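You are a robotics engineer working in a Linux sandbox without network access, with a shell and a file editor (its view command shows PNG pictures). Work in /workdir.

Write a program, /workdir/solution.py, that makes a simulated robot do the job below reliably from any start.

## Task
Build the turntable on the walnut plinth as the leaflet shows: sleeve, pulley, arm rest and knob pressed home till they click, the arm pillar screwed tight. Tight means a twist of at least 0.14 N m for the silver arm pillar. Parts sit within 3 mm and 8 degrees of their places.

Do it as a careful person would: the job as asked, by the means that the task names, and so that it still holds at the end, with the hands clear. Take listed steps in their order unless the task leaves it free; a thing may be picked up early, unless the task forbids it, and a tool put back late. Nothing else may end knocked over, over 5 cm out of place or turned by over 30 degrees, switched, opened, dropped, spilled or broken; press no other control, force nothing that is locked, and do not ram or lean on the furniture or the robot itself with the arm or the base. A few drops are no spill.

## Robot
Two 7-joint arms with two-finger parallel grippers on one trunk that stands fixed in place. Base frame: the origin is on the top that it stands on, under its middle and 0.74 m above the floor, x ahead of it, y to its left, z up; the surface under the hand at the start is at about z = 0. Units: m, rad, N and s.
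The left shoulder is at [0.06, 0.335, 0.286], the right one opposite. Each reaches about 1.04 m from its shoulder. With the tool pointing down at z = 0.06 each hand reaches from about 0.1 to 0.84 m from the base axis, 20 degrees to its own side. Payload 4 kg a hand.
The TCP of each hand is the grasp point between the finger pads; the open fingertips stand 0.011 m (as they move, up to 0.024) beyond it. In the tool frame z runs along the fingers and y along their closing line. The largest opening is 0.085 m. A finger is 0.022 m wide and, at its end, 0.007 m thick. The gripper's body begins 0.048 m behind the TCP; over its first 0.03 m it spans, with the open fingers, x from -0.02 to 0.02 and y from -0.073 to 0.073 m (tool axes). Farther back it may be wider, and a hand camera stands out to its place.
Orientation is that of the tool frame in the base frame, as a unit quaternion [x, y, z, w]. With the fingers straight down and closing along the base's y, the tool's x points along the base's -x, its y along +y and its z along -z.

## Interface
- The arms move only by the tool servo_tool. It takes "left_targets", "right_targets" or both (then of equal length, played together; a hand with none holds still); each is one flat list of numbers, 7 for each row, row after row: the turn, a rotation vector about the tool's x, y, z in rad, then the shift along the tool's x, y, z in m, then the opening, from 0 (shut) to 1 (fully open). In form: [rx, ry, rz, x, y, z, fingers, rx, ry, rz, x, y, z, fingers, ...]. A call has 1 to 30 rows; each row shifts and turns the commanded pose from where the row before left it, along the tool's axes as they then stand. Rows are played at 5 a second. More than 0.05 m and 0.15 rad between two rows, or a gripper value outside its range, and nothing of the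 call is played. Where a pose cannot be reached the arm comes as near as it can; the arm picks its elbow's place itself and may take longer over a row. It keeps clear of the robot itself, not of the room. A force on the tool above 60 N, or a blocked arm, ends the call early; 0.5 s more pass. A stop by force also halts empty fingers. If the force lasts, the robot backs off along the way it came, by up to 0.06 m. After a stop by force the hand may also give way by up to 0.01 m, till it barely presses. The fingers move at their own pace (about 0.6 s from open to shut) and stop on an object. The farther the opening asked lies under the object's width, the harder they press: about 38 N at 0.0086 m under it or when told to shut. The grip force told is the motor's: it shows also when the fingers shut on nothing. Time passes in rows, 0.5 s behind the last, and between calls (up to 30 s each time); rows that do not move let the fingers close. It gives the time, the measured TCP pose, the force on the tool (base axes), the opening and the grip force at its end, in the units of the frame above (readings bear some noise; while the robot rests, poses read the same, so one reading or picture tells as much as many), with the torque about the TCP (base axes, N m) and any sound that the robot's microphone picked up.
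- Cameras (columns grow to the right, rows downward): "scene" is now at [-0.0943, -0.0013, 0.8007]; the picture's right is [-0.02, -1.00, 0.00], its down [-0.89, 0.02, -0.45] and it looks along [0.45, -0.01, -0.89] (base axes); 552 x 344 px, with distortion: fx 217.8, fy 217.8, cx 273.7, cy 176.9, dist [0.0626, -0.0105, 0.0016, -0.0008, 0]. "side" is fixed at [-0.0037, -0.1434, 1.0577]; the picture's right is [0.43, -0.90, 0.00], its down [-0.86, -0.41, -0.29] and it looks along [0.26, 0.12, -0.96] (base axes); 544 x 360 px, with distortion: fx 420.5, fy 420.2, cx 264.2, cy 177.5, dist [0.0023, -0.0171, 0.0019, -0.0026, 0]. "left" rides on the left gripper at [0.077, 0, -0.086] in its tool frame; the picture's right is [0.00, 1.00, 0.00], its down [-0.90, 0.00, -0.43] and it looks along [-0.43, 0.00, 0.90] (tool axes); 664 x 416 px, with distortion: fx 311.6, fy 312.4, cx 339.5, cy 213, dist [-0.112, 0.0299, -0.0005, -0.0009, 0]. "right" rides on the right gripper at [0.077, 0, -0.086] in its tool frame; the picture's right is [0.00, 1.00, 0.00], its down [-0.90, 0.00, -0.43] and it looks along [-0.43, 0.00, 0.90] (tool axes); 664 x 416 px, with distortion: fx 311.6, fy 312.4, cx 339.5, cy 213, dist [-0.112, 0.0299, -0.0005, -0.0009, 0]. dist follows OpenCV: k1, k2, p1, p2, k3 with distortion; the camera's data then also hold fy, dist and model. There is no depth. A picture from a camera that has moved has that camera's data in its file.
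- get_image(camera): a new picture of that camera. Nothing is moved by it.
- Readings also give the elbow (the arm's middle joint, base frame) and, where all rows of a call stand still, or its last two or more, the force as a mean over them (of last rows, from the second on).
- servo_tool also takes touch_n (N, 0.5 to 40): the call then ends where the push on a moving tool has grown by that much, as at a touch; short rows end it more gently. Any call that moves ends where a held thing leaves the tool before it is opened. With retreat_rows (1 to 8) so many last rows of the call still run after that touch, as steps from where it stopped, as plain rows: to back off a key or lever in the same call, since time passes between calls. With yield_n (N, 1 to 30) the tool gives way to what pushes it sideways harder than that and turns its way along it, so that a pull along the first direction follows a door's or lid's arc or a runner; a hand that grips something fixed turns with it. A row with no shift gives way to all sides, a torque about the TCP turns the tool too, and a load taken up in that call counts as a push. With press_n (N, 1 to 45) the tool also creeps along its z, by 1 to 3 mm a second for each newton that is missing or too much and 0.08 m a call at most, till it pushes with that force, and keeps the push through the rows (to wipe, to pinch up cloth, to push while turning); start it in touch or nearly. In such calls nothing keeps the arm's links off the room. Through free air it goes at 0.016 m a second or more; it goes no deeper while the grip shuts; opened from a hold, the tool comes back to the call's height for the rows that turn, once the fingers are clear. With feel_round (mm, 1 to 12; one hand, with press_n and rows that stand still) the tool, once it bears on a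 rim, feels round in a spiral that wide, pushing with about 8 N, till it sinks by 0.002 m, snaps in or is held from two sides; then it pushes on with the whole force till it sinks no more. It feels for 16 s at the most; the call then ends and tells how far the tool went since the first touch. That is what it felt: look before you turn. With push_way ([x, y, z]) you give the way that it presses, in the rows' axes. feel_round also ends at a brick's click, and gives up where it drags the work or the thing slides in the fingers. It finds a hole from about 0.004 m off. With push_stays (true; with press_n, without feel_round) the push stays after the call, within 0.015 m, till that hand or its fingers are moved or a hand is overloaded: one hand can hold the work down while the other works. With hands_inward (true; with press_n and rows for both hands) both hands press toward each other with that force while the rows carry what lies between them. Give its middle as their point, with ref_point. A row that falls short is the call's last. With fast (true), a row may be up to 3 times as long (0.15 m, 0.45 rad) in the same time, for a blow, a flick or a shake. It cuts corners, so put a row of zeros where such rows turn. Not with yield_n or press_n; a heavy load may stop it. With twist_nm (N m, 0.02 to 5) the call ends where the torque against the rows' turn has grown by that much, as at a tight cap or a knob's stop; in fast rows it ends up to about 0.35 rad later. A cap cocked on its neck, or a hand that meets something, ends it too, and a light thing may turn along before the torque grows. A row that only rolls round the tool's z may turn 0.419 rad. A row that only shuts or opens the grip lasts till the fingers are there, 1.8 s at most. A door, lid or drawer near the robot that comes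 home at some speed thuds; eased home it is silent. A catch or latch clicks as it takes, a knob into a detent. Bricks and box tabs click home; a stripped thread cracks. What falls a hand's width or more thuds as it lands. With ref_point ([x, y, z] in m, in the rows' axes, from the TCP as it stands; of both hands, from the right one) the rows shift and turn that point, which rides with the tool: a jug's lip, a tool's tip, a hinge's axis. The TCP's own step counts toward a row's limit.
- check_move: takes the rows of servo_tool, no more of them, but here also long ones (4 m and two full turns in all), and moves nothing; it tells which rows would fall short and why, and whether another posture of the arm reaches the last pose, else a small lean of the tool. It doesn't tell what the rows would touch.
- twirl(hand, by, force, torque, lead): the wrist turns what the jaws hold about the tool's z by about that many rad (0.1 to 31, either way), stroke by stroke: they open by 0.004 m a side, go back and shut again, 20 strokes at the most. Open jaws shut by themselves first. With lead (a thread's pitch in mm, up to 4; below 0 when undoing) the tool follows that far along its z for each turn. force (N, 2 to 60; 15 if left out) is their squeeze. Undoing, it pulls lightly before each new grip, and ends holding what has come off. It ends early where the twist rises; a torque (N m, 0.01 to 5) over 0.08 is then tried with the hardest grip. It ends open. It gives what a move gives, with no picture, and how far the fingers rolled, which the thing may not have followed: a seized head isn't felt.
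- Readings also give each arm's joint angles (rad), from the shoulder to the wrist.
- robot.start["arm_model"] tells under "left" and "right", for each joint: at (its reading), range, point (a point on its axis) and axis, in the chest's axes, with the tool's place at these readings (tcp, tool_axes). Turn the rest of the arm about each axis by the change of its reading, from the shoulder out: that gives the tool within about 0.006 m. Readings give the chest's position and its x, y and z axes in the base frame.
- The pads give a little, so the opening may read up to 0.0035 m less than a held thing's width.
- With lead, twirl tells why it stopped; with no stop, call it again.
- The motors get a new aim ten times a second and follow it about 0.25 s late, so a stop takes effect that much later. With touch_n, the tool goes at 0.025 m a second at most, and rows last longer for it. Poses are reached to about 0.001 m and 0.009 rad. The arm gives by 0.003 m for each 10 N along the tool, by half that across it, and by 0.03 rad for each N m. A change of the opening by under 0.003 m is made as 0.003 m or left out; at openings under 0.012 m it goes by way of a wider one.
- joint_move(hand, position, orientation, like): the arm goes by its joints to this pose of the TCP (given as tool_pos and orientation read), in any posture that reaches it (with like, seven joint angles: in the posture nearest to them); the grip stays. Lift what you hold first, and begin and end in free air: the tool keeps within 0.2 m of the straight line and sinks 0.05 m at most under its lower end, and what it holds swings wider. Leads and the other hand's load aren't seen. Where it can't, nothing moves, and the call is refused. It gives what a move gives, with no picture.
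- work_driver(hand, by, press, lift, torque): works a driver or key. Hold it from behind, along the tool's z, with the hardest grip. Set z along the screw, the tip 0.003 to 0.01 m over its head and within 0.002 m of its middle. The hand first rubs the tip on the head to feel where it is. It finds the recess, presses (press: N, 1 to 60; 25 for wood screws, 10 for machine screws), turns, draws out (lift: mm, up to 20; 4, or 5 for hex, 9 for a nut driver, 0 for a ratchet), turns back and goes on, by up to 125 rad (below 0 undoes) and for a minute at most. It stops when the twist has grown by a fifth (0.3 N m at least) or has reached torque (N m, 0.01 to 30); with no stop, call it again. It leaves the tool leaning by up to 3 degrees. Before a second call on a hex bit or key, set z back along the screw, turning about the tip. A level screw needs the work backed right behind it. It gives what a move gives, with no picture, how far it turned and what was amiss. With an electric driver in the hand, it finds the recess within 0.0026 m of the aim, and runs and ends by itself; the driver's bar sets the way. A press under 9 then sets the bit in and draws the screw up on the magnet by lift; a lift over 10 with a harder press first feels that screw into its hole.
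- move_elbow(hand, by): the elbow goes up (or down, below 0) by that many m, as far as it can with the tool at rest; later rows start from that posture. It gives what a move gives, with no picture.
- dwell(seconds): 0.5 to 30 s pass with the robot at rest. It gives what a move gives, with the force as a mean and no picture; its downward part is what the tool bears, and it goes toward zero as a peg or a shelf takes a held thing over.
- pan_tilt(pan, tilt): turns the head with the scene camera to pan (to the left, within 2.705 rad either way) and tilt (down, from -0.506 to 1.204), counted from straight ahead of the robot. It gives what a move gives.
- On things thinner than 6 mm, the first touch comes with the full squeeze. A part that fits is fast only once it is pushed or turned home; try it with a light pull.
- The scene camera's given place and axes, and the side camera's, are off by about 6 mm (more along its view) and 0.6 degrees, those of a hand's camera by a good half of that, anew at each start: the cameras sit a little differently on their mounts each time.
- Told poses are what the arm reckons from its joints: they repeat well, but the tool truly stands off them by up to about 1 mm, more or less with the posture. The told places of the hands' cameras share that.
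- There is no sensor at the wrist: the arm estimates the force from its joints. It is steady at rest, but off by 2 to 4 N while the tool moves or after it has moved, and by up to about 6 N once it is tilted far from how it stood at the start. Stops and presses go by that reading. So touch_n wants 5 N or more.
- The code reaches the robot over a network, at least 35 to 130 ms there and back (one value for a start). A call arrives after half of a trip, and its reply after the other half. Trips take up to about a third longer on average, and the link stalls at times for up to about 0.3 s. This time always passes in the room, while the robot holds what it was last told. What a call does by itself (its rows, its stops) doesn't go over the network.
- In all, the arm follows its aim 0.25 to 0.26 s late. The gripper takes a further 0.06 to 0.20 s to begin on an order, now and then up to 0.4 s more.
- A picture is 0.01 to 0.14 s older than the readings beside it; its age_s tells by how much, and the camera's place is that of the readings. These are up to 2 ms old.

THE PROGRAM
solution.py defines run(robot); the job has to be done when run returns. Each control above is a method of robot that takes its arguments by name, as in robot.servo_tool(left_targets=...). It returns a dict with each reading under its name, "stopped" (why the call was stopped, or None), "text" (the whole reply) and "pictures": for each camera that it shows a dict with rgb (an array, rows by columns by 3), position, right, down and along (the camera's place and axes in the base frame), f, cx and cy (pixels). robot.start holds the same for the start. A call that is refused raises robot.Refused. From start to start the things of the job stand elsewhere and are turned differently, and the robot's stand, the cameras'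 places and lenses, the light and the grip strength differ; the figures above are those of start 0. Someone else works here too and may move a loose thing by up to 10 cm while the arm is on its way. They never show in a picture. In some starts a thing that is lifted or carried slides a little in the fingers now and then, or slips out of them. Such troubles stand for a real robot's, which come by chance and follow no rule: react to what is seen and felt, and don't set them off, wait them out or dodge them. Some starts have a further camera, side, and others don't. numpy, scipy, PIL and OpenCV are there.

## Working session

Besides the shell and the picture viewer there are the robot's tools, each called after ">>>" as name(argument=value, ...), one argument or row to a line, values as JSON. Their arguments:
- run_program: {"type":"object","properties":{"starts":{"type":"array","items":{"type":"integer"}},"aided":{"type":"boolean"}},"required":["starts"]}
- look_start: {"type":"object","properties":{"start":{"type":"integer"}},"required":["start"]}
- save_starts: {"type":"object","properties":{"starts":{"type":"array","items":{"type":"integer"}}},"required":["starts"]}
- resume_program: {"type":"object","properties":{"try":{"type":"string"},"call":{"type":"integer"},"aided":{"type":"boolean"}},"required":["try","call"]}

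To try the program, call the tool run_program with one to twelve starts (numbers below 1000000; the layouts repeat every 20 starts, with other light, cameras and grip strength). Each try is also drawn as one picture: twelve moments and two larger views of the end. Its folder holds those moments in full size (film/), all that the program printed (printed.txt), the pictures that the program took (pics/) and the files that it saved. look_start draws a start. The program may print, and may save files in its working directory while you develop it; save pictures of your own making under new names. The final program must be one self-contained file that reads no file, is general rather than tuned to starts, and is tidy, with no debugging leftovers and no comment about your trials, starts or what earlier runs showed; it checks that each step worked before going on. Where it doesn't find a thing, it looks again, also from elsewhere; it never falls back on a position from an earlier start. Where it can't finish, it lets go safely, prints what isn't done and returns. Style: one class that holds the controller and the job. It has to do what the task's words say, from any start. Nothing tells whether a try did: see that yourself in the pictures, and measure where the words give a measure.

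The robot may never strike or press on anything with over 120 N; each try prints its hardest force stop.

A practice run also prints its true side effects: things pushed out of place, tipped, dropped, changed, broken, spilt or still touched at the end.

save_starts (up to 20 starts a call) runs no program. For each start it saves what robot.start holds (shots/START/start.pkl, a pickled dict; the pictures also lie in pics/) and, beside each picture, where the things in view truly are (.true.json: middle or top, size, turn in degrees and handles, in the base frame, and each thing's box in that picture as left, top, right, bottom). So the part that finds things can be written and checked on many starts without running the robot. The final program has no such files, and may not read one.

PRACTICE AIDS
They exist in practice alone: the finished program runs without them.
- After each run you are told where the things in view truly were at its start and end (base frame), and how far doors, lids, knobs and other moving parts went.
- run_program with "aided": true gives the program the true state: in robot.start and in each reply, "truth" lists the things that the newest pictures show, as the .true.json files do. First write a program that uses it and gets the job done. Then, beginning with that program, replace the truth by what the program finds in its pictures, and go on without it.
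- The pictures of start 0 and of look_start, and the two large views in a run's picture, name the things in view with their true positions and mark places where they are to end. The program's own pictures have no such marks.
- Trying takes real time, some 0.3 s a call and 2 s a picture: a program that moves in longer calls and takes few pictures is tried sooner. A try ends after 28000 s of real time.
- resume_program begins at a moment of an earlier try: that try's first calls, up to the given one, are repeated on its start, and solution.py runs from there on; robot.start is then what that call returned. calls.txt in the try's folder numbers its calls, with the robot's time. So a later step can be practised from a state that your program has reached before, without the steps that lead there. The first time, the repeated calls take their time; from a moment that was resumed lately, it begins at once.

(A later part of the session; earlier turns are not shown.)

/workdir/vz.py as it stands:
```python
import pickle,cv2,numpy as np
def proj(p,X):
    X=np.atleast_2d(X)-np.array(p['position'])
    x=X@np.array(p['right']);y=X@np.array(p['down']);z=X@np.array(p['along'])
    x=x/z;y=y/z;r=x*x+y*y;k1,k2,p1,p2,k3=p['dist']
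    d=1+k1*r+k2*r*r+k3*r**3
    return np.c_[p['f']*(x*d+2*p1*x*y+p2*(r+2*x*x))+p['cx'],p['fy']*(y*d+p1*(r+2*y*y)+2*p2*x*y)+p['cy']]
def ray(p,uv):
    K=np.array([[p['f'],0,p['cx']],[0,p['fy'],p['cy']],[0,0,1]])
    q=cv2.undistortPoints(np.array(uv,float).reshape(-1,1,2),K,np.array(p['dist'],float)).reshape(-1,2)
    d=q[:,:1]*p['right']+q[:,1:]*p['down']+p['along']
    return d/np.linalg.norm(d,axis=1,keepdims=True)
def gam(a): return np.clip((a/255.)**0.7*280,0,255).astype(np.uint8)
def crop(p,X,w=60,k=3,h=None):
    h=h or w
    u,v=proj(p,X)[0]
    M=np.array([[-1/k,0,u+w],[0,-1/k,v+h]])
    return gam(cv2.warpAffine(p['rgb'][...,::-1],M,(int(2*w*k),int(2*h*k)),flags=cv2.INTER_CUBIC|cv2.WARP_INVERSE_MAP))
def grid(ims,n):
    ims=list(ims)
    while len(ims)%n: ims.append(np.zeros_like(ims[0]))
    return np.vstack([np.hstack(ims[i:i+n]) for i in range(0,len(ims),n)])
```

>>> run_program(
  starts=[16],
  aided=true,
)

```text
start 16: the program ran to its end; ended at 48 s after 28 calls; force stops 0; side effects: none; picture: runs/004_start16/film.png
truly, at the start (base frame, m): walnut plinth middle [0.347, -0.27, 0.042], turned -90.0 degrees; rubber idler wheel middle [0.191, -0.731, 0.006], turned -131.0 degrees; brass counterweight middle [0.344, -0.526, 0.015], turned -148.0 degrees; yellow singles adapter middle [0.029, -0.555, 0.005], turned 97.0 degrees; black record weight middle [0.442, -0.653, 0.023], turned 88.0 degrees; cream drive hub middle [0.466, -0.545, 0.038], turned -33.0 degrees; spoked platter middle [0.335, 0.03, 0.022], turned -90.0 degrees; tonearm middle [0.349, -0.465, 0.033], turned -90.0 degrees; brass bearing sleeve middle [0.131, -0.237, 0.014], turned -177.0 degrees; brass motor pulley middle [0.51, -0.566, 0.008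], turned 32.0 degrees; black arm rest middle [0.232, -0.584, 0.017], turned -89.0 degrees; teal speed knob middle [0.051, -0.435, 0.009], turned -65.0 degrees; silver arm pillar middle [0.3, -0.59, 0.033], turned -90.0 degrees; yellow t-shirt middle [0.384, -0.8, 0.035], its own corners (two of the hem, then the upper outer ends) [[0.303, -0.795, 0.002], [0.379, -0.777, 0.001], [0.4, -0.898, 0.001], [0.323, -0.727, 0.003]], the middle of its top edge [0.476, -0.853, 0.002], 17% lying open; turntable project board middle [0.335, -0.27, 0.017], turned -90.0 degrees; turntable leaflet middle [0.599, -0.287, 0.133], turned -87.0 degrees
truly, at the end (base frame, m): walnut plinth middle [0.347, -0.27, 0.042], turned -90.0 degrees; rubber idler wheel middle [0.191, -0.731, 0.006], turned -131.0 degrees; brass counterweight middle [0.344, -0.526, 0.015], turned -148.0 degrees; yellow singles adapter middle [0.029, -0.555, 0.005], turned 97.0 degrees; black record weight middle [0.442, -0.653, 0.023], turned 88.0 degrees; cream drive hub middle [0.466, -0.545, 0.038], turned -33.0 degrees; spoked platter middle [0.335, 0.03, 0.022], turned -90.0 degrees; tonearm middle [0.349, -0.465, 0.033], turned -90.0 degrees; brass bearing sleeve middle [0.131, -0.237, 0.014], turned -177.0 degrees; brass motor pulley middle [0.51, -0.566, 0.008], turned 32.0 degrees; black arm rest middle [0.232, -0.584, 0.017], turned -89.0 degrees; teal speed knob middle [0.051, -0.435, 0.009], turned -65.0 degrees; silver arm pillar middle [0.3, -0.59, 0.033], turned -90.0 degrees; green shorts middle [0.364, 0.264, 0.033], its own corners (two of the hem, then the upper outer ends) [[0.354, 0.218, 0.001], [0.484, 0.227, 0.001], [0.483, 0.332, 0.006], [0.334, 0.357, 0.002]], the middle of its top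 edge [0.44, 0.284, 0.001], 18% lying open; turntable project board middle [0.335, -0.27, 0.017], turned -90.0 degrees
 'size': [0.18, 0.177, 0.01], 'yaw': -90.0, 'tilt': 0, 'foot_top_z': [0.017, 0.027]}, {'name': 'tonearm', 'centre': [0.349, -0.465, 0.033], 'size': [0.024, 0.192, 0.024], 'yaw': -90.0, 'tilt': 0, 'foot_top_z': [0.021, 0.045]}, {'name': 'brass bearing sleeve', 'centre': [0.131, -0.237, 0.014], 'size': [0.028, 0.027, 0.027], 'yaw': -177.0, 'tilt': 180, 'foot_top_z': [0.0, 0.027]}, {'name': 'brass motor pulley', 'centre': [0.51, -0.566, 0.008], 'size': [0.016, 0.015, 0.021], 'yaw': 32.0, 'tilt': 90, 'foot_top_z': [0.0, 0.015]}, {'name': 'black arm rest', 'centre': [0.232, -0.584, 0.017], 'size': [0.018, 0.016, 0.062], 'yaw': -89.0, 'tilt': 90, 'foot_top_z': [0.009, 0.025]}, {'name': 'teal speed knob', 'centre': [0.051, -0.435, 0.009], 'size': [0.024, 0.024, 0.018], 'yaw': -65.0, 'tilt': 0, 'foot_top_z': [0.0, 0.018]}, {'name': 'silver arm pillar', 'centre': [0.3, -0.59, 0.033], 'size': [0.026, 0.025, 0.048], 'yaw': -90.0, 'tilt': 0, 'foot_top_z': [0.009, 0.057]}, {'name': 'turntable project board', 'centre': [0.335, -0.27, 0.017], 'size': [0.84, 0.28, 0.033], 'yaw': -90.0, 'tilt': 0, 'foot_top_z': [0.0, 0.033]}, {'name': 'green shorts', 'centre': [0.364, 0.264, 0.033], 'corners': [[0.488, 0.345, 0.003], [0.258, 0.318, 0.001], [0.29, 0.171, 0.034], [0.514, 0.227, 0.002]], 'top_z': 0.115, 'own_corners': [[0.354, 0.218, 0.001], [0.484, 0.227, 0.001], [0.483, 0.332, 0.006], [0.334, 0.357, 0.002]], 'lies_open': 0.18, 'neck': [0.44, 0.284, 0.001]}, {'name': 'turntable leaflet', 'centre': [0.599, -0.287, 0.133], 'size': [0.42, 0.193, 0.265], 'yaw': -87.0, 'tilt': 0, 'foot_top_z': [0.0, 0.265]}], 'pictures': {}}
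refused it found no way there; nothing moved
time_s: 41.3
left_tool_pos: [0.2996, 0.2006, 0.2996]
left_orientation: [0.003, 1.0, 0.0, 0.0]
left_contact_force: [-1.3, -0.6, -1.4]
left_wrist_torque: [-0.03, -0.1, 0.06]
left_grip_width: 0.0852
left_finger_force: 0.0
left_joint angles: [-1.203, -0.382, -1.223, 1.922, -0.365, 1.37, -3.056]
left_elbow: [-0.0071, 0.182, 0.6741]
right_tool_pos: [0.0598, -0.2002, 0.2]
right_orientation: [0.002, 1.0, 0.001, -0.001]
right_contact_force: [1.3, 0.7, 1.4]
right_wrist_torque: [-0.01, 0.42, -0.1]
right_grip_width: 0.0847
right_finger_force: 0.0
right_joint angles: [1.616, -0.319, 0.04, 2.484, 0.012, 0.974, 1.553]
right_elbow: [0.071, -0.4611, 0.685]
chest position: [-0.0, -0.0, 0.2859]
chest axes: [[1.0, 0.0, 0.0], [0.0, 1.0, 0.0], [0.0, 0.0, 1.0]]
head pan, tilt: [-0.543, 1.086]
refused it found no way there; nothing moved
```

```bash
cd /workdir; head -c 1500 runs/004_start16/printed.txt;  python3 -c "
from vz import *
S=pickle.load(open('runs/004_start16/shots.pkl','rb'))
ims=[gam(p['rgb'][::-1,::-1,::-1]) if p['cam']!='scene' else cv2.resize(gam(p['rgb'][...,::-1]),(664,416)) for p in S]
cv2.imwrite('v/a.png',grid([ims[i] for i in (0,1,2,4,7,8)],2))
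"
```

```text
time_s: 18.1
left_tool_pos: [0.3605, 0.1199, 0.3006]
left_orientation: [0.599, 0.6, -0.375, 0.376]
left_contact_force: [-2.4, -0.5, 0.0]
left_wrist_torque: [-0.03, 0.12, 0.45]
left_grip_width: 0.0852
left_finger_force: 0.0
left_joint angles: [-0.23, 0.293, -0.003, 2.215, -1.122, 1.335, -0.635]
left_elbow: [0.1771, 0.363, 0.689]
right_tool_pos: [0.3684, -0.1837, 0.216]
right_orientation: [0.0, 1.0, 0.0, 0.0]
right_contact_force: [1.0, -1.5, 0.9]
right_wrist_torque: [0.47, 0.42, -0.04]
right_grip_width: 0.0852
right_finger_force: 0.1
right_joint angles: [1.443, 0.389, 1.335, 1.995, -0.429, 1.091, -3.061]
right_elbow: [0.0908, -0.1669, 0.6731]
chest position: [-0.0, -0.0, 0.2859]
chest axes: [[1.0, 0.0, 0.0], [0.0, 1.0, 0.0], [0.0, 0.0, 1.0]]
head pan, tilt: [-0.543, 1.086]
{'stopped': None, 'text': 'right hand would fall short: row 3, 4 (row 3: joint 4 at its end (1 is at the shoulder); short by 0.063 m and 0.297 rad; no clear posture reaches the last pose from here)', 'right hand would fall short': 'row 3, 4 (row 3: joint 4 at its end (1 is at the shoulder); short by 0.063 m and 0.297 rad; no clear posture reaches the last pose from here)', 'truth': [{'name': 'walnut plinth', 'centre': [0.347, -0.27, 0.042], 'size': [0.29, 0.21, 0.066], 'yaw': -90.0, 'tilt': 0, 'foot_top_z': [0.009, 0.075]}, {'name': 'rubber idler wheel', 'centre': [0.191, -0.731, 0.006], 'size': [0.035, 0.035, 0.012], 'yaw': -131.0, 'tilt': 0, 'foot_top_z': [0.0, 0.012]}, {'name': 'brass counterweight', 'cent
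```

View /workdir/v/a.png

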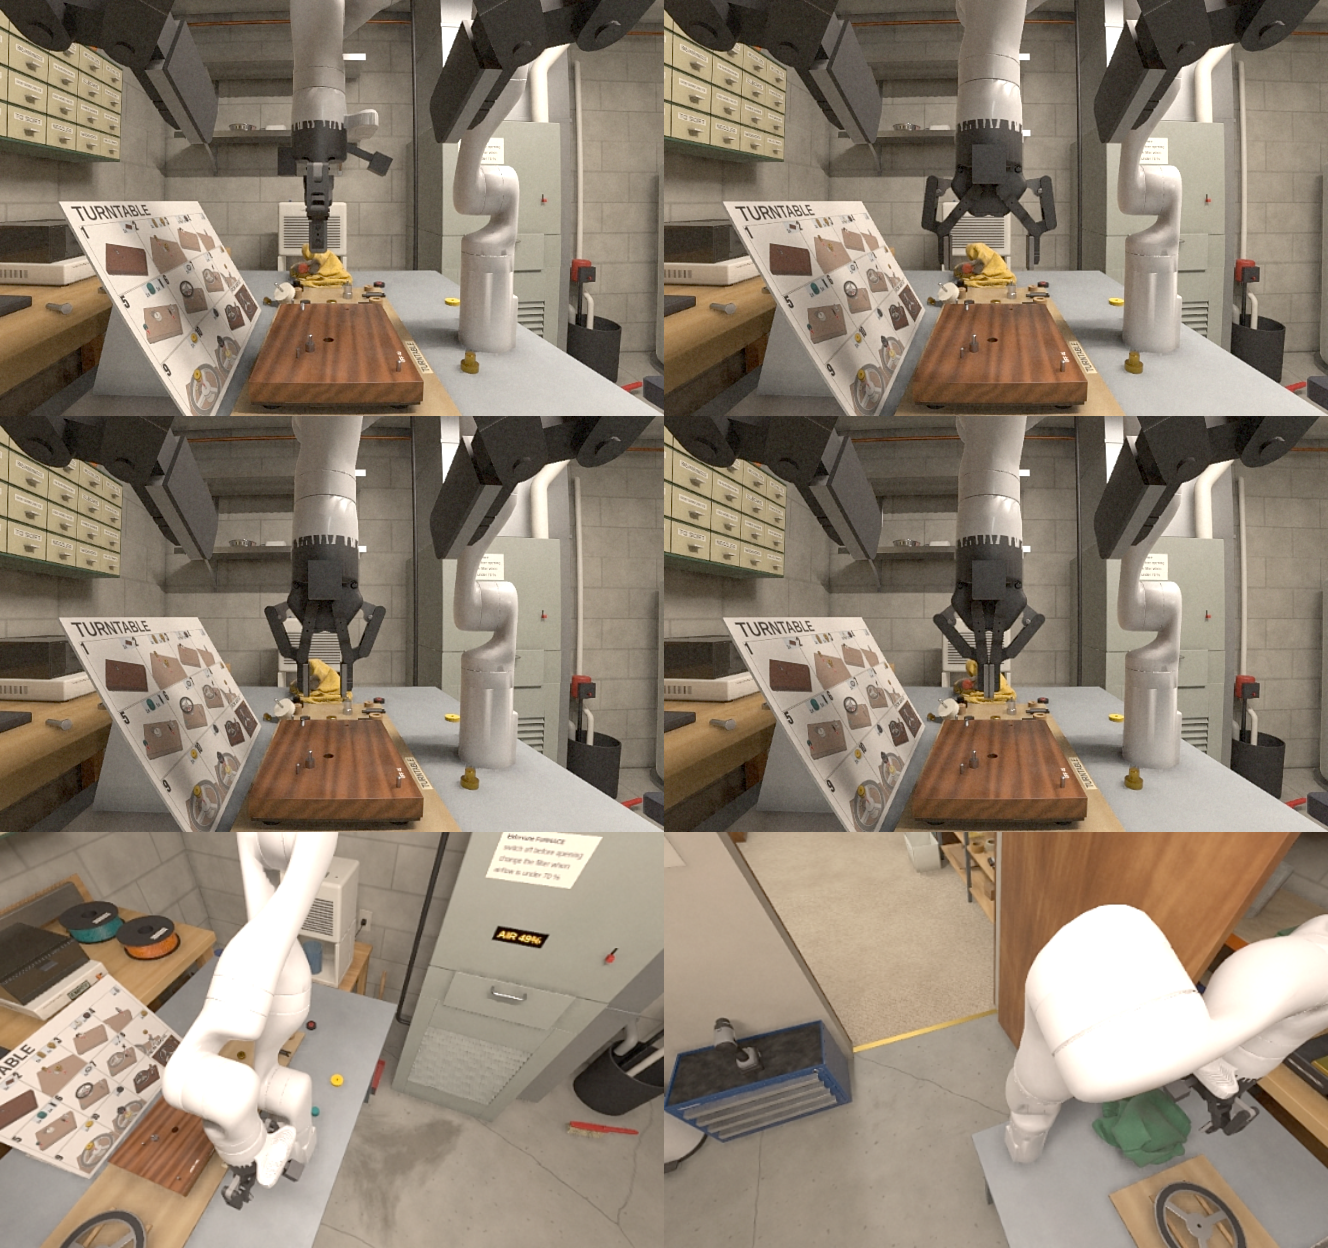

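```bash
cd /workdir; grep -o "'text': '[^']*'" runs/004_start16/printed.txt; python3 -c "
from vz import *
np.set_printoptions(precision=4,suppress=True,linewidth=200)
S=pickle.load(open('runs/003_start0/shots.pkl','rb'))
for p in S[::3]:
    M=p['tR']; print(p['cam'],M.T@(p['position']-p['tp']),M.T@p['along'],M.T@p['right'],p['age_s'])
for s in (0,1,2,3,4,5):
    d=pickle.load(open(f'shots/{s}/start.pkl','rb'))
    for h in('left','right'):
        p=d['pictures'][h]; print(s,h,p['f'],p['fy'],p['cx'],p['cy'],p['dist'])
ims=[]
for s in range(0,20,2):
    d=pickle.load(open(f'shots/{s}/start.pkl','rb'))
    ims.append(gam(d['pictures']['right']['rgb'][230:,100:600,::-1]))
cv2.imwrite('v/a.png',grid(ims[:6],2))
S=pickle.load(open('runs/004_start16/shots.pkl','rb'))
out=[]
for p in [S[i] for i in (0,1,2,4)]:
    tp,R=p['other']; a=R[:,0] if p['tag']=='side' else R[:,1]
    g=np.mgrid[-0.24:0.04:0.0005,-0.11:0.11:0.0005]
    X=tp+g[0][...,None]*R[:,2]+g[1][...,None]*a
    uv=proj(p,X.reshape(-1,3)).reshape(*X.shape[:2],2).astype(np.float32)
    im=gam(gam(cv2.remap(p['rgb'][...,::-1],uv,None,cv2.INTER_CUBIC)))
    for k in range(0,560,40): im[k,::4]=(0,0,255)
    for k in range(20,440,40): im[::4,k]=(0,0,255)
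    im[480]=(0,255,0); im[::2,220]=(0,255,0)
    out.append(im)
cv2.imwrite('v/b.png',grid([out[0],out[1],out[3]],3))
"
```

```text
'text': 'right hand would fall short: row 3, 4 (row 3: joint 4 at its end (1 is at the shoulder); short by 0.063 m and 0.297 rad; no clear posture reaches the last pose from here)'
'text': 'right hand would fall short: row 3, 4 (row 3: the arm would meet the other arm; short by 0.111 m and 0.384 rad; no clear posture reaches the last pose from here; it does with the tool turned by [0.367, 0.367, 0.0] rad about the base axes)'
'text': 'right hand would fall short: row 4 (row 4: joint 4 at its end (1 is at the shoulder); short by 0.124 m and 0.332 rad; no clear posture reaches the last pose from here)'
right [ 0.0766  0.0013 -0.0859] [-0.43    0.0022  0.9028] [-0.0003  1.     -0.0026] 0.04
right [ 0.0764  0.0017 -0.0854] [-0.4299  0.0013  0.9028] [-0.0002  1.     -0.0016] 0.052
right [ 0.0761  0.0016 -0.0855] [-0.431   0.0029  0.9024] [ 0.0004  1.     -0.003 ] 0.044
right [ 0.0764  0.0016 -0.0858] [-0.4307  0.0035  0.9025] [ 0.002   1.0001 -0.0029] 0.025
right [ 0.0764  0.0012 -0.0859] [-0.4299  0.0014  0.9028] [ 0.0013  1.     -0.0009] 0.047
right [ 0.0755 -0.0005 -0.0855] [-0.4318  0.      0.902 ] [0.0015 1.     0.0007] 0.025
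right [ 0.0762 -0.0016 -0.086 ] [-0.4311 -0.0016  0.9023] [-0.0008  1.      0.0015] 0.037
right [ 0.0754 -0.0008 -0.0861] [-0.4319  0.0007  0.902 ] [ 0.0004  1.     -0.0007] 0.043
right [ 0.0754 -0.0007 -0.0857] [-0.4326  0.0007  0.9016] [ 0.0013  1.     -0.0001] 0.028
right [ 0.0761 -0.0008 -0.0849] [-0.4328  0.      0.9014] [ 0.0001  1.     -0.    ] 0.046
left [ 0.0764  0.0007 -0.0859] [-0.4282  0.0014  0.9037] [ 0.0005  1.     -0.0014] 0.056
left [ 0.0766  0.0006 -0.0857] [-0.4305  0.0008  0.9026] [ 0.0013  1.     -0.0002] 0.028
0 left 311.6 312.4 339.5 213.0 [-0.112   0.0299 -0.0005 -0.0009  0.    ]
0 right 311.6 312.4 339.5 213.0 [-0.112   0.0299 -0.0005 -0.0009  0.    ]
1 left 311.6 312.4 339.5 213.0 [-0.112   0.0299 -0.0005 -0.0009  0.    ]
1 right 311.6 312.4 339.5 213.0 [-0.112   0.0299 -0.0005 -0.0009  0.    ]
2 left 311.6 312.4 339.5 213.0 [-0.112   0.0299 -0.0005 -0.0009  0.    ]
2 right 311.6 312.4 339.5 213.0 [-0.112   0.0299 -0.0005 -0.0009  0.    ]
3 left 311.6 312.4 339.5 213.0 [-0.112   0.0299 -0.0005 -0.0009  0.    ]
3 right 311.6 312.4 339.5 213.0 [-0.112   0.0299 -0.0005 -0.0009  0.    ]
4 left 311.6 312.4 339.5 213.0 [-0.112   0.0299 -0.0005 -0.0009  0.    ]
4 right 311.6 312.4 339.5 213.0 [-0.112   0.0299 -0.0005 -0.0009  0.    ]
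5 left 311.6 312.4 339.5 213.0 [-0.112   0.0299 -0.0005 -0.0009  0.    ]
5 right 311.6 312.4 339.5 213.0 [-0.112   0.0299 -0.0005 -0.0009  0.    ]
```

View /workdir/v/b.png

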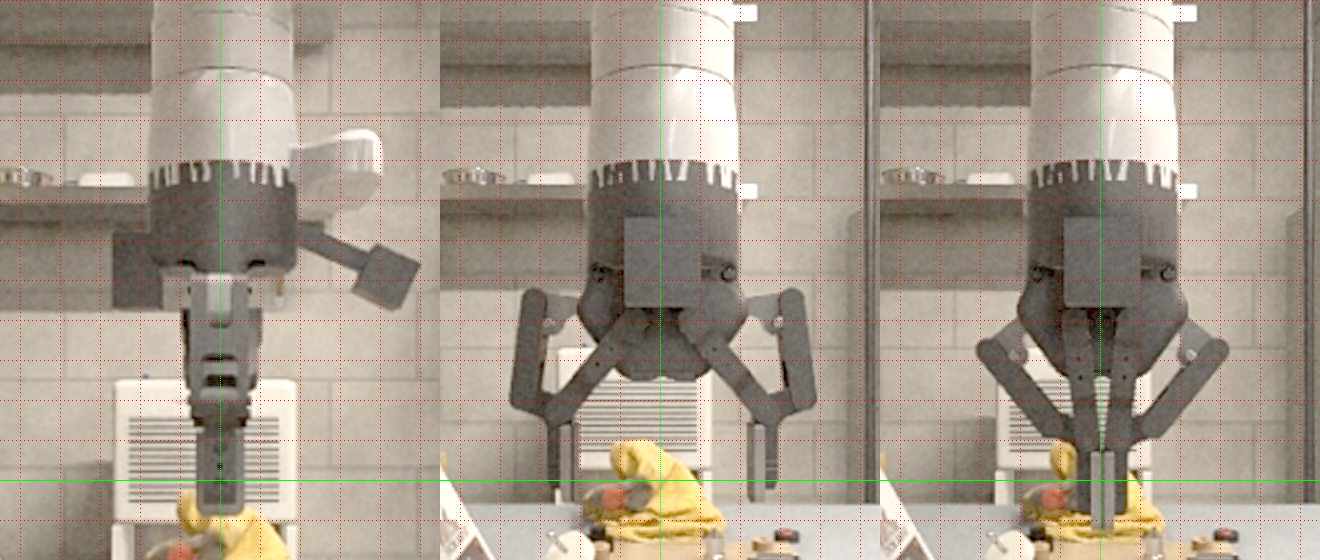

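```bash
cd /workdir
mkdir -p src; cat > src/a_geo.py <<'EOF'
# ---------------------------------------------------------------- geometry

MM = 0.001
EX, EY, EZ = np.eye(3)


def unit(v):
    v = np.asarray(v, float)
    return v / np.maximum(np.linalg.norm(v, axis=-1, keepdims=True), 1e-12)


def turn(vector):
    """The rotation matrix of a rotation vector."""
    return cv2.Rodrigues(np.asarray(vector, float))[0]


def turn_vector(matrix):
    return Rotation.from_matrix(matrix).as_rotvec()


def frame(rotation=None, origin=(0, 0, 0)):
    pose = np.eye(4)
    if rotation is not None:
        pose[:3, :3] = rotation
    pose[:3, 3] = origin
    return pose


def inverse(pose):
    return frame(pose[:3, :3].T, -pose[:3, :3].T @ pose[:3, 3])


def carry(pose, points):
    return np.asarray(points, float) @ pose[:3, :3].T + pose[:3, 3]


def shifted(pose, by):
    return frame(pose[:3, :3], pose[:3, 3] + by)


def nudged(pose, step):
    """The pose moved by step[:3] and turned about its own origin by step[3:]."""
    return frame(turn(step[3:6]) @ pose[:3, :3], pose[:3, 3] + step[:3])


def swing(start, end):
    """The least rotation that takes one direction to another."""
    axis = np.cross(start, end)
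    angle = np.arctan2(np.linalg.norm(axis), np.dot(start, end))
    if np.linalg.norm(axis) < 1e-9:
        axis = np.cross(start, EX if abs(start[0]) < 0.9 else EY)
    return turn(unit(axis) * angle)


def angle_between(a, b):
    return float(np.arccos(np.clip(np.dot(unit(a), unit(b)), -1, 1)))


def heading(angle):
    return np.array([np.cos(angle), np.sin(angle), 0.0])


def cylinder(diameter, low, high, x=0, y=0):
    """An upright cylinder; sizes in mm."""
    return SimpleNamespace(round=True, pose=frame(None, np.array([x, y, (low + high) / 2]) * MM),
                           half=np.array([diameter, diameter, high - low]) * MM / 2)


def rod(diameter, start, end):
    """A cylinder between two points; sizes in mm."""
    start, end = np.array(start) * MM, np.array(end) * MM
    return SimpleNamespace(round=True, pose=frame(swing(EZ, unit(end - start)), (start + end) / 2),
                           half=np.array([diameter * MM, diameter * MM, np.linalg.norm(end - start)]) / 2)


def block(xs, ys, zs, rotation=None):
    """A box from its extents in mm, turned about the origin if need be."""
    ends = np.sort(np.array([xs, ys, zs], float), axis=1) * MM
    return SimpleNamespace(round=False, pose=frame(rotation) @ frame(None, ends.mean(1)),
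                           half=(ends[:, 1] - ends[:, 0]) / 2)


def placed(solids, pose):
    return [SimpleNamespace(round=s.round, pose=pose @ s.pose, half=s.half) for s in solids]


def distance(solids, points):
    """How far each point lies outside the nearest of the solids (negative inside)."""
    best = np.full(points.shape[:-1], np.inf)
    for solid in solids:
        local = np.abs((points - solid.pose[:3, 3]) @ solid.pose[:3, :3])
        if solid.round:
            over = np.stack([np.hypot(local[..., 0], local[..., 1]), local[..., 2]], -1) - solid.half[1:]
        else:
            over = local - solid.half
        outside = np.sqrt((np.maximum(over, 0) ** 2).sum(-1))
        best = np.minimum(best, outside + np.minimum(over.max(-1), 0))
    return best


def hidden(solids, points, eye, grow=-0.00015):
    """Which points have one of the solids between them and the eye."""
    covered = np.zeros(len(points), bool)
    for solid in solids:
        start = (points - solid.pose[:3, 3]) @ solid.pose[:3, :3]
        way = (eye - points) @ solid.pose[:3, :3] + 1e-12
        half = np.maximum(solid.half + grow, 1e-5)
        one, two = (-half - start) / way, (half - start) / way
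        near, far = np.minimum(one, two).max(1), np.maximum(one, two).min(1)
        if solid.round:
            a = (way[:, :2] ** 2).sum(1)
            b = (way[:, :2] * start[:, :2]).sum(1)
            root = b * b - a * ((start[:, :2] ** 2).sum(1) - half[0] ** 2)
            span = np.sqrt(np.maximum(root, 0))
            near = np.maximum(near, (-b - span) / a)
            far = np.where(root > 0, np.minimum(far, (-b + span) / a), -1)
        covered |= (far > np.maximum(near, 0)) & (near < 1)
    return covered


def ring(diameter, z, x=0, y=0, spacing=2.0, count=None):
    """Points on a level circle, each followed by its tangent; sizes in mm."""
    count = count or int(np.clip(np.pi * diameter / spacing, 12, 72))
    angle = (np.arange(count) + 0.5) * 2 * np.pi / count
    cos, sin, zero = np.cos(angle), np.sin(angle), np.zeros(count)
    points = np.c_[x + cos * diameter / 2, y + sin * diameter / 2, z + zero] * MM
    return np.c_[points, -sin, cos, zero]


def stroke(start, end, spacing=2.0):
    """Points on a straight edge, each followed by its tangent; sizes in mm."""
    start, end = np.array(start, float), np.array(end, float)
    count = int(np.clip(np.linalg.norm(end - start) / spacing, 1, 30))
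    points = start + (end - start) * ((np.arange(count) + 0.5) / count)[:, None]
    return np.c_[points * MM, np.tile(unit(end - start), (count, 1))]


def solid_edges(solid):
    size = solid.half / MM
    if solid.round:
        edges = [ring(2 * size[0], side * size[2]) for side in (-1, 1)]
    else:
        corners = np.array(list(product((-1, 1), repeat=3)))
        edges = [stroke(a * size, b * size) for a, b in product(corners, corners)
                 if np.abs(b - a).sum() == (b - a).sum() == 2]
    edges = np.vstack(edges)
    return np.c_[carry(solid.pose, edges[:, :3]), edges[:, 3:] @ solid.pose[:3, :3].T]


def model(solids, marks=(), **facts):
    """A thing's solids, the edges that a picture can show of it, and what else is known."""
    edges = np.vstack([solid_edges(s) for s in solids] + list(marks))
    return SimpleNamespace(solids=solids, edges=edges, **facts)


def outline(thing, eye):
    """All edges of a model, with the flanks of its cylinders as they lie for this eye."""
    edges = [thing.edges]
    for solid in thing.solids:
        if solid.round:
            local = (eye - solid.pose[:3, 3]) @ solid.pose[:3, :3]
            radius, half = solid.half[0], solid.half[2]
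            spread = np.arccos(min(1.0, radius / max(np.hypot(local[0], local[1]), 1e-9)))
            count = int(np.clip(half / (0.75 * MM), 1, 30))
            along = ((np.arange(count) + 0.5) / count * 2 - 1)[:, None] * half * EZ
            for side in (-1, 1):
                foot = radius * heading(np.arctan2(local[1], local[0]) + side * spread)
                edges.append(np.c_[carry(solid.pose, foot + along), np.tile(solid.pose[:3, 2], (count, 1))])
    return np.vstack(edges)


# ---------------------------------------------------------------- pictures

def project(lens, points):
    """Pixels of points given in the camera's frame."""
    depth = np.maximum(points[..., 2], 1e-3)
    x, y = points[..., 0] / depth, points[..., 1] / depth
    k1, k2, p1, p2, k3 = lens.dist
    r = np.minimum(x * x + y * y, 4.0)
    bend = 1 + r * (k1 + r * (k2 + r * k3))
    return np.stack([lens.fx * (x * bend + 2 * p1 * x * y + p2 * (r + 2 * x * x)) + lens.cx,
                     lens.fy * (y * bend + p1 * (r + 2 * y * y) + 2 * p2 * x * y) + lens.cy], -1)


def in_picture(lens, pixels, border=4):
    return ((pixels > border) & (pixels < np.array(lens.size) - 1 - border)).all(-1)


def sample(image, pixels):
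    """The image's values at an array of pixels, interpolated."""
    flat = pixels.reshape(-1, 2).astype(np.float32)
    count = len(flat)
    flat = np.vstack([flat, np.zeros((256 - count % 256, 2), np.float32)]).reshape(-1, 256, 2)
    values = cv2.remap(image, flat, None, cv2.INTER_LINEAR, borderMode=cv2.BORDER_REPLICATE)
    return values.reshape(-1, *image.shape[2:])[:count].reshape(pixels.shape[:-1] + image.shape[2:])


def edge_pixels(lens, to_camera, edges):
    """Where edge points fall in the picture, and the edges' normals there."""
    pixels = project(lens, carry(to_camera, edges[:, :3]))
    along = unit(project(lens, carry(to_camera, edges[:, :3] + 1e-4 * edges[:, 3:])) - pixels)
    return pixels, along[:, ::-1] * (1, -1)


def find_edges(image, pixels, normals, reach):
    """For each point, the offset along its normal to the likeliest edge, and that edge's contrast."""
    offsets = np.arange(-reach - 1.5, reach + 1.51, 0.5)
    line = pixels[:, None] + offsets[None, :, None] * normals[:, None]
    aside = (normals[:, ::-1] * (1, -1))[:, None]
    profile = sum(sample(image, line + k * aside) for k in (-1.2, 0, 1.2)) / 3
    slope = np.linalg.norm(profile[:, 2:] - profile[:, :-2], axis=-1)
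    before, here, after = slope[:, :-2], slope[:, 1:-1], slope[:, 2:]
    offsets = offsets[2:-2]
    merit = np.sqrt(here) * np.exp(-(offsets / reach) ** 2) * ((here >= before) & (here >= after))
    rows, best = np.arange(len(pixels)), merit.argmax(1)
    before, here, after = before[rows, best], here[rows, best], after[rows, best]
    fine = 0.25 * (before - after) / np.minimum(before - 2 * here + after, -1e-6)
    return offsets[best] + np.clip(fine, -0.25, 0.25), here * (merit[rows, best] > 0)
EOF
cat > src/0_head.py <<'EOF'
"""Builds the turntable on the walnut plinth, step by step as its leaflet shows."""

from itertools import product
from types import SimpleNamespace

import cv2
import numpy as np
from scipy.spatial.transform import Rotation

EOF
cat > meas.py <<'EOF'
exec(open('src/0_head.py').read()+open('src/a_geo.py').read())
import pickle, vz
np.set_printoptions(precision=4,suppress=True,linewidth=200)
_a=unit([-0.43,0,0.9028]); MOUNT=frame(np.c_[EY,np.cross(_a,EY),_a],[0.077,0,-0.086])
def mkview(p,mode='tool'):
    lens=SimpleNamespace(fx=p['f'],fy=p['fy'],cx=p['cx'],cy=p['cy'],dist=p['dist'],size=p['rgb'].shape[1::-1])
    told=frame(Rotation.from_matrix(np.c_[p['right'],p['down'],p['along']]).as_matrix(),p['position'])
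    tool=frame(p['tR'],p['tp'])
    return SimpleNamespace(lens=lens,cam=told if mode=='cam' else tool@MOUNT,img=cv2.GaussianBlur(p['rgb'].astype(np.float32),(0,0),0.7),p=p,hand=p['cam'],tool=tool)
FING=[block((-13,13),(s*41,s*58),(-30,13)) for s in(-1,1)]+[block((-22,22),(s*20,s*78),(-90,-25)) for s in(-1,1)]
def fit(build,x0,sig,reaches=(8,8,5,5,3,3,2,2,2),verbose=True,occ=()):
    """build(x)-> list of (view,campose,model,pose)"""
    x=np.array(x0,float); sig=np.array(sig,float)
    for reach in reaches:
        base=build(x); data=[]
        for v,C,m,T in base:
            eye=carry(inverse(T),C[:3,3]); e=outline(m,eye)
            px,n=edge_pixels(v.lens,inverse(C)@T,e)
            ok=in_picture(v.lens,px)&~hidden(m.solids,e[:,:3],eye)&~hidden(placed(FING,v.tool)+list(occ),carry(T,e[:,:3]),C[:3,3])&(carry(inverse(C)@T,e[:,:3])[:,2]>0.03)
            if ok.sum()<3: data.append(None); continue
            off,st=find_edges(v.img,px[ok],n[ok],reach)
            data.append((ok,px[ok],n[ok],off,st))
        J=[]
        for i in range(len(x)):
            d=np.zeros(len(x)); d[i]=sig[i]*1e-4; col=[]
            for (v,C,m,T),D in zip(build(x+d),data):
                if D is None: continue
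                e=outline(m,carry(inverse(T),C[:3,3]))
                if len(e)!=len(D[0]): col.append(np.zeros(D[0].sum())); continue
                col.append(((project(v.lens,carry(inverse(C)@T,e[D[0],:3]))-D[1])*D[2]).sum(1)/1e-4)
            J.append(np.concatenate(col))
        J=np.array(J).T; off=np.concatenate([D[3] for D in data if D]); st=np.concatenate([D[4] for D in data if D])
        w0=st**2/(st**2+10**2); d=np.zeros(len(x))
        for k in range(5):
            r=off-J@d; w=w0/(1+(r/(0.25*reach*(1 if k else 4)))**2)
            H=J.T@(J*w[:,None])+np.eye(len(x)); d=np.linalg.solve(H,J.T@(w*off)-(x-x0)/sig)
        x+=d*sig
    if verbose: print('n',len(off),'rms',np.sqrt((w*r*r).sum()/w.sum()).round(3),'inl',np.mean((abs(r)<0.7)&(st>5)).round(3))
    return x,np.sqrt(np.diag(np.linalg.inv(H)))*sig
def draw(v,C,m,T,k=3,w=None,h=None):
    eye=carry(inverse(T),C[:3,3]); e=outline(m,eye); px,n=edge_pixels(v.lens,inverse(C)@T,e)
    ok=~hidden(m.solids,e[:,:3],eye)
    if w is None: c=np.array(v.lens.size)/2; w,h=c
    else: c=(px.min(0)+px.max(0))/2; h=h or w
    M=np.array([[-1/k,0,c[0]+w],[0,-1/k,c[1]+h]])
    im=vz.gam(cv2.warpAffine(v.p['rgb'][...,::-1],M,(int(2*w*k),int(2*h*k)),flags=cv2.INTER_CUBIC|cv2.WARP_INVERSE_MAP))
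    for q in (c+[w,h]-px[ok])*k:
        if abs(q).max()<3000: cv2.circle(im,(int(q[0]*8),int(q[1]*8)),8,(255,255,0),-1,cv2.LINE_AA,3)
    return im
EOF
python3 -c "
exec(open('meas.py').read())
S=pickle.load(open('runs/003_start0/shots.pkl','rb'))
def tri(obs):
    A=np.zeros((3,3));b=np.zeros(3)
    for i,uv in obs:
        d=vz.ray(S[i],[(663-uv[0],415-uv[1])])[0]; M=np.eye(3)-np.outer(d,d); A+=M; b+=M@S[i]['position']
    return np.linalg.solve(A,b)-[0.347,0.08,0]
def pl(i,uv,z=0.05):
    d=vz.ray(S[i],[(663-uv[0],415-uv[1])])[0]; c=S[i]['position']; return c+d*(z-c[2])/d[2]-[0.347,0.08,0]
print('hole',tri([(30,(410,205)),(31,(383,175))]))
print('corner',tri([(30,(120,236)),(31,(135,333))]))
print('motor top',tri([(30,(269,216)),(31,(308,202))]))
print('idler top',tri([(30,(326,199)),(31,(344,163))]))
print('rest hole',tri([(27,(157,200)),(29,(318,201))]))
print('stud top',tri([(27,(315,179)),(29,(483,183))]))
print('corner',tri([(27,(416,237)),(29,(595,237))]))
print(pl(31,(627,286),0.051))
"
```

```text
hole [0.0093 0.0273 0.0531]
corner [0.1041 0.1418 0.05  ]
motor top [0.0502 0.083  0.0666]
idler top [0.0345 0.0627 0.0765]
rest hole [-0.0291 -0.1095  0.0522]
stud top [ 0.0592 -0.1096  0.0644]
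corner [ 0.1055 -0.1427  0.052 ]
[-0.0821  0.1144  0.051 ]
```

```bash
cd /workdir; cat > m1.py <<'EOF'
exec(open('meas.py').read())
S=pickle.load(open('runs/003_start0/shots.pkl','rb'))
P0=dict(top=51,th=24,hx=10,hy=29,hd=15,ix=35,iy=64,idd=14,ih=12,pd=6,ph=24,mx=50,my=84,md=5,mh=14,rx=-30,ry=-110,rd=8,sx=60,sy=-110,sd=8,sh=12,kx=-81,ky=117,kd=6,kh=12)
def plinth(p):
    t=p['top']
    return model([block((-105,105),(-145,145),(t-p['th'],t)),cylinder(p['idd'],t,t+p['ih'],p['ix'],p['iy']),cylinder(p['pd'],t+p['ih'],t+p['ph'],p['ix'],p['iy']),
      cylinder(p['md'],t,t+p['mh'],p['mx'],p['my']),cylinder(p['sd'],t,t+p['sh'],p['sx'],p['sy']),cylinder(p['kd'],t,t+p['kh'],p['kx'],p['ky'])],
      [ring(p['hd'],t,p['hx'],p['hy'],count=24),ring(p['rd'],t,p['rx'],p['ry'],count=16)])
for mode in('tool','cam'):
    V=[mkview(S[i],mode) for i in (20,21,22,23,24,25,26,27,28,29,30,31,32,33,34)]
    keys=list(P0); cache={}
    def build(x):
        k=tuple(x[18:])
        if k not in cache: cache[k]=plinth(dict(zip(keys,x[18:])))
        m=cache[k]; out=[]
        for v in V:
            j=0 if v.hand=='right' else 1
            T=frame(turn([0,0,x[12+3*j+2]]),[0.347+x[12+3*j],0.08+x[13+3*j],0])
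            out.append((v,v.cam@nudged(np.eye(4),x[6*j:6*j+6]),m,T))
        return out
    x0=np.r_[np.zeros(18),list(P0.values())]
    sig=np.r_[[.003]*3,[.006]*3,[.003]*3,[.006]*3,[.002,.002,.003]*2,[2]*len(P0)]
    x,s=fit(build,x0,sig,(14,14,10,8,8,5,5,3,3,2,2))
    print(mode,x[:6]*1e3,x[6:12]*1e3,x[12:18]*1e3); print({k:round(float(a),2) for k,a in zip(keys,x[18:])})
    if mode=='tool': cv2.imwrite('v/a.png',vz.grid([draw(*build(x)[i],k=1.1) for i in (6,9,10,11,12,13)],2))
EOF
time python3 m1.py
```

```text
n 2909 rms 0.407 inl 0.691
tool [ -0.1208  -2.9978   0.8608 -11.2433   2.3998  -1.7417] [ 1.4903 -1.1687 -3.9359  2.8267 -2.232   1.9596] [0.1629 0.4972 0.1409 0.2523 0.4281 2.2414]
{'top': 51.13, 'th': 25.98, 'hx': 7.82, 'hy': 27.09, 'hd': 16.12, 'ix': 34.67, 'iy': 63.07, 'idd': 12.85, 'ih': 9.75, 'pd': 0.08, 'ph': 21.8, 'mx': 49.32, 'my': 85.29, 'md': 0.22, 'mh': 12.23, 'rx': -30.25, 'ry': -112.04, 'rd': 8.13, 'sx': 55.52, 'sy': -111.91, 'sd': 2.43, 'sh': 11.5, 'kx': -80.08, 'ky': 120.0, 'kd': 5.85, 'kh': 12.98}
n 2826 rms 0.386 inl 0.719
cam [ 0.021  -3.0403  1.0152 -9.3983  1.495  -0.97  ] [ 1.5096 -1.8452 -3.7214  1.747  -4.0015  1.7553] [ 0.8194  2.2533 -0.7771  0.7473  0.4624  2.4562]
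{'top': 50.79, 'th': 25.98, 'hx': 7.84, 'hy': 27.16, 'hd': 16.15, 'ix': 34.84, 'iy': 62.8, 'idd': 13.75, 'ih': 11.07, 'pd': 5.31, 'ph': 22.33, 'mx': 50.08, 'my': 86.31, 'md': 0.34, 'mh': 11.37, 'rx': -30.15, 'ry': -111.87, 'rd': 8.16, 'sx': 55.66, 'sy': -111.88, 'sd': 2.46, 'sh': 11.23, 'kx': -80.1, 'ky': 119.97, 'kd': 5.85, 'kh': 12.86}
real	0m4.659s
user	0m6.946s
sys	0m0.136s
```

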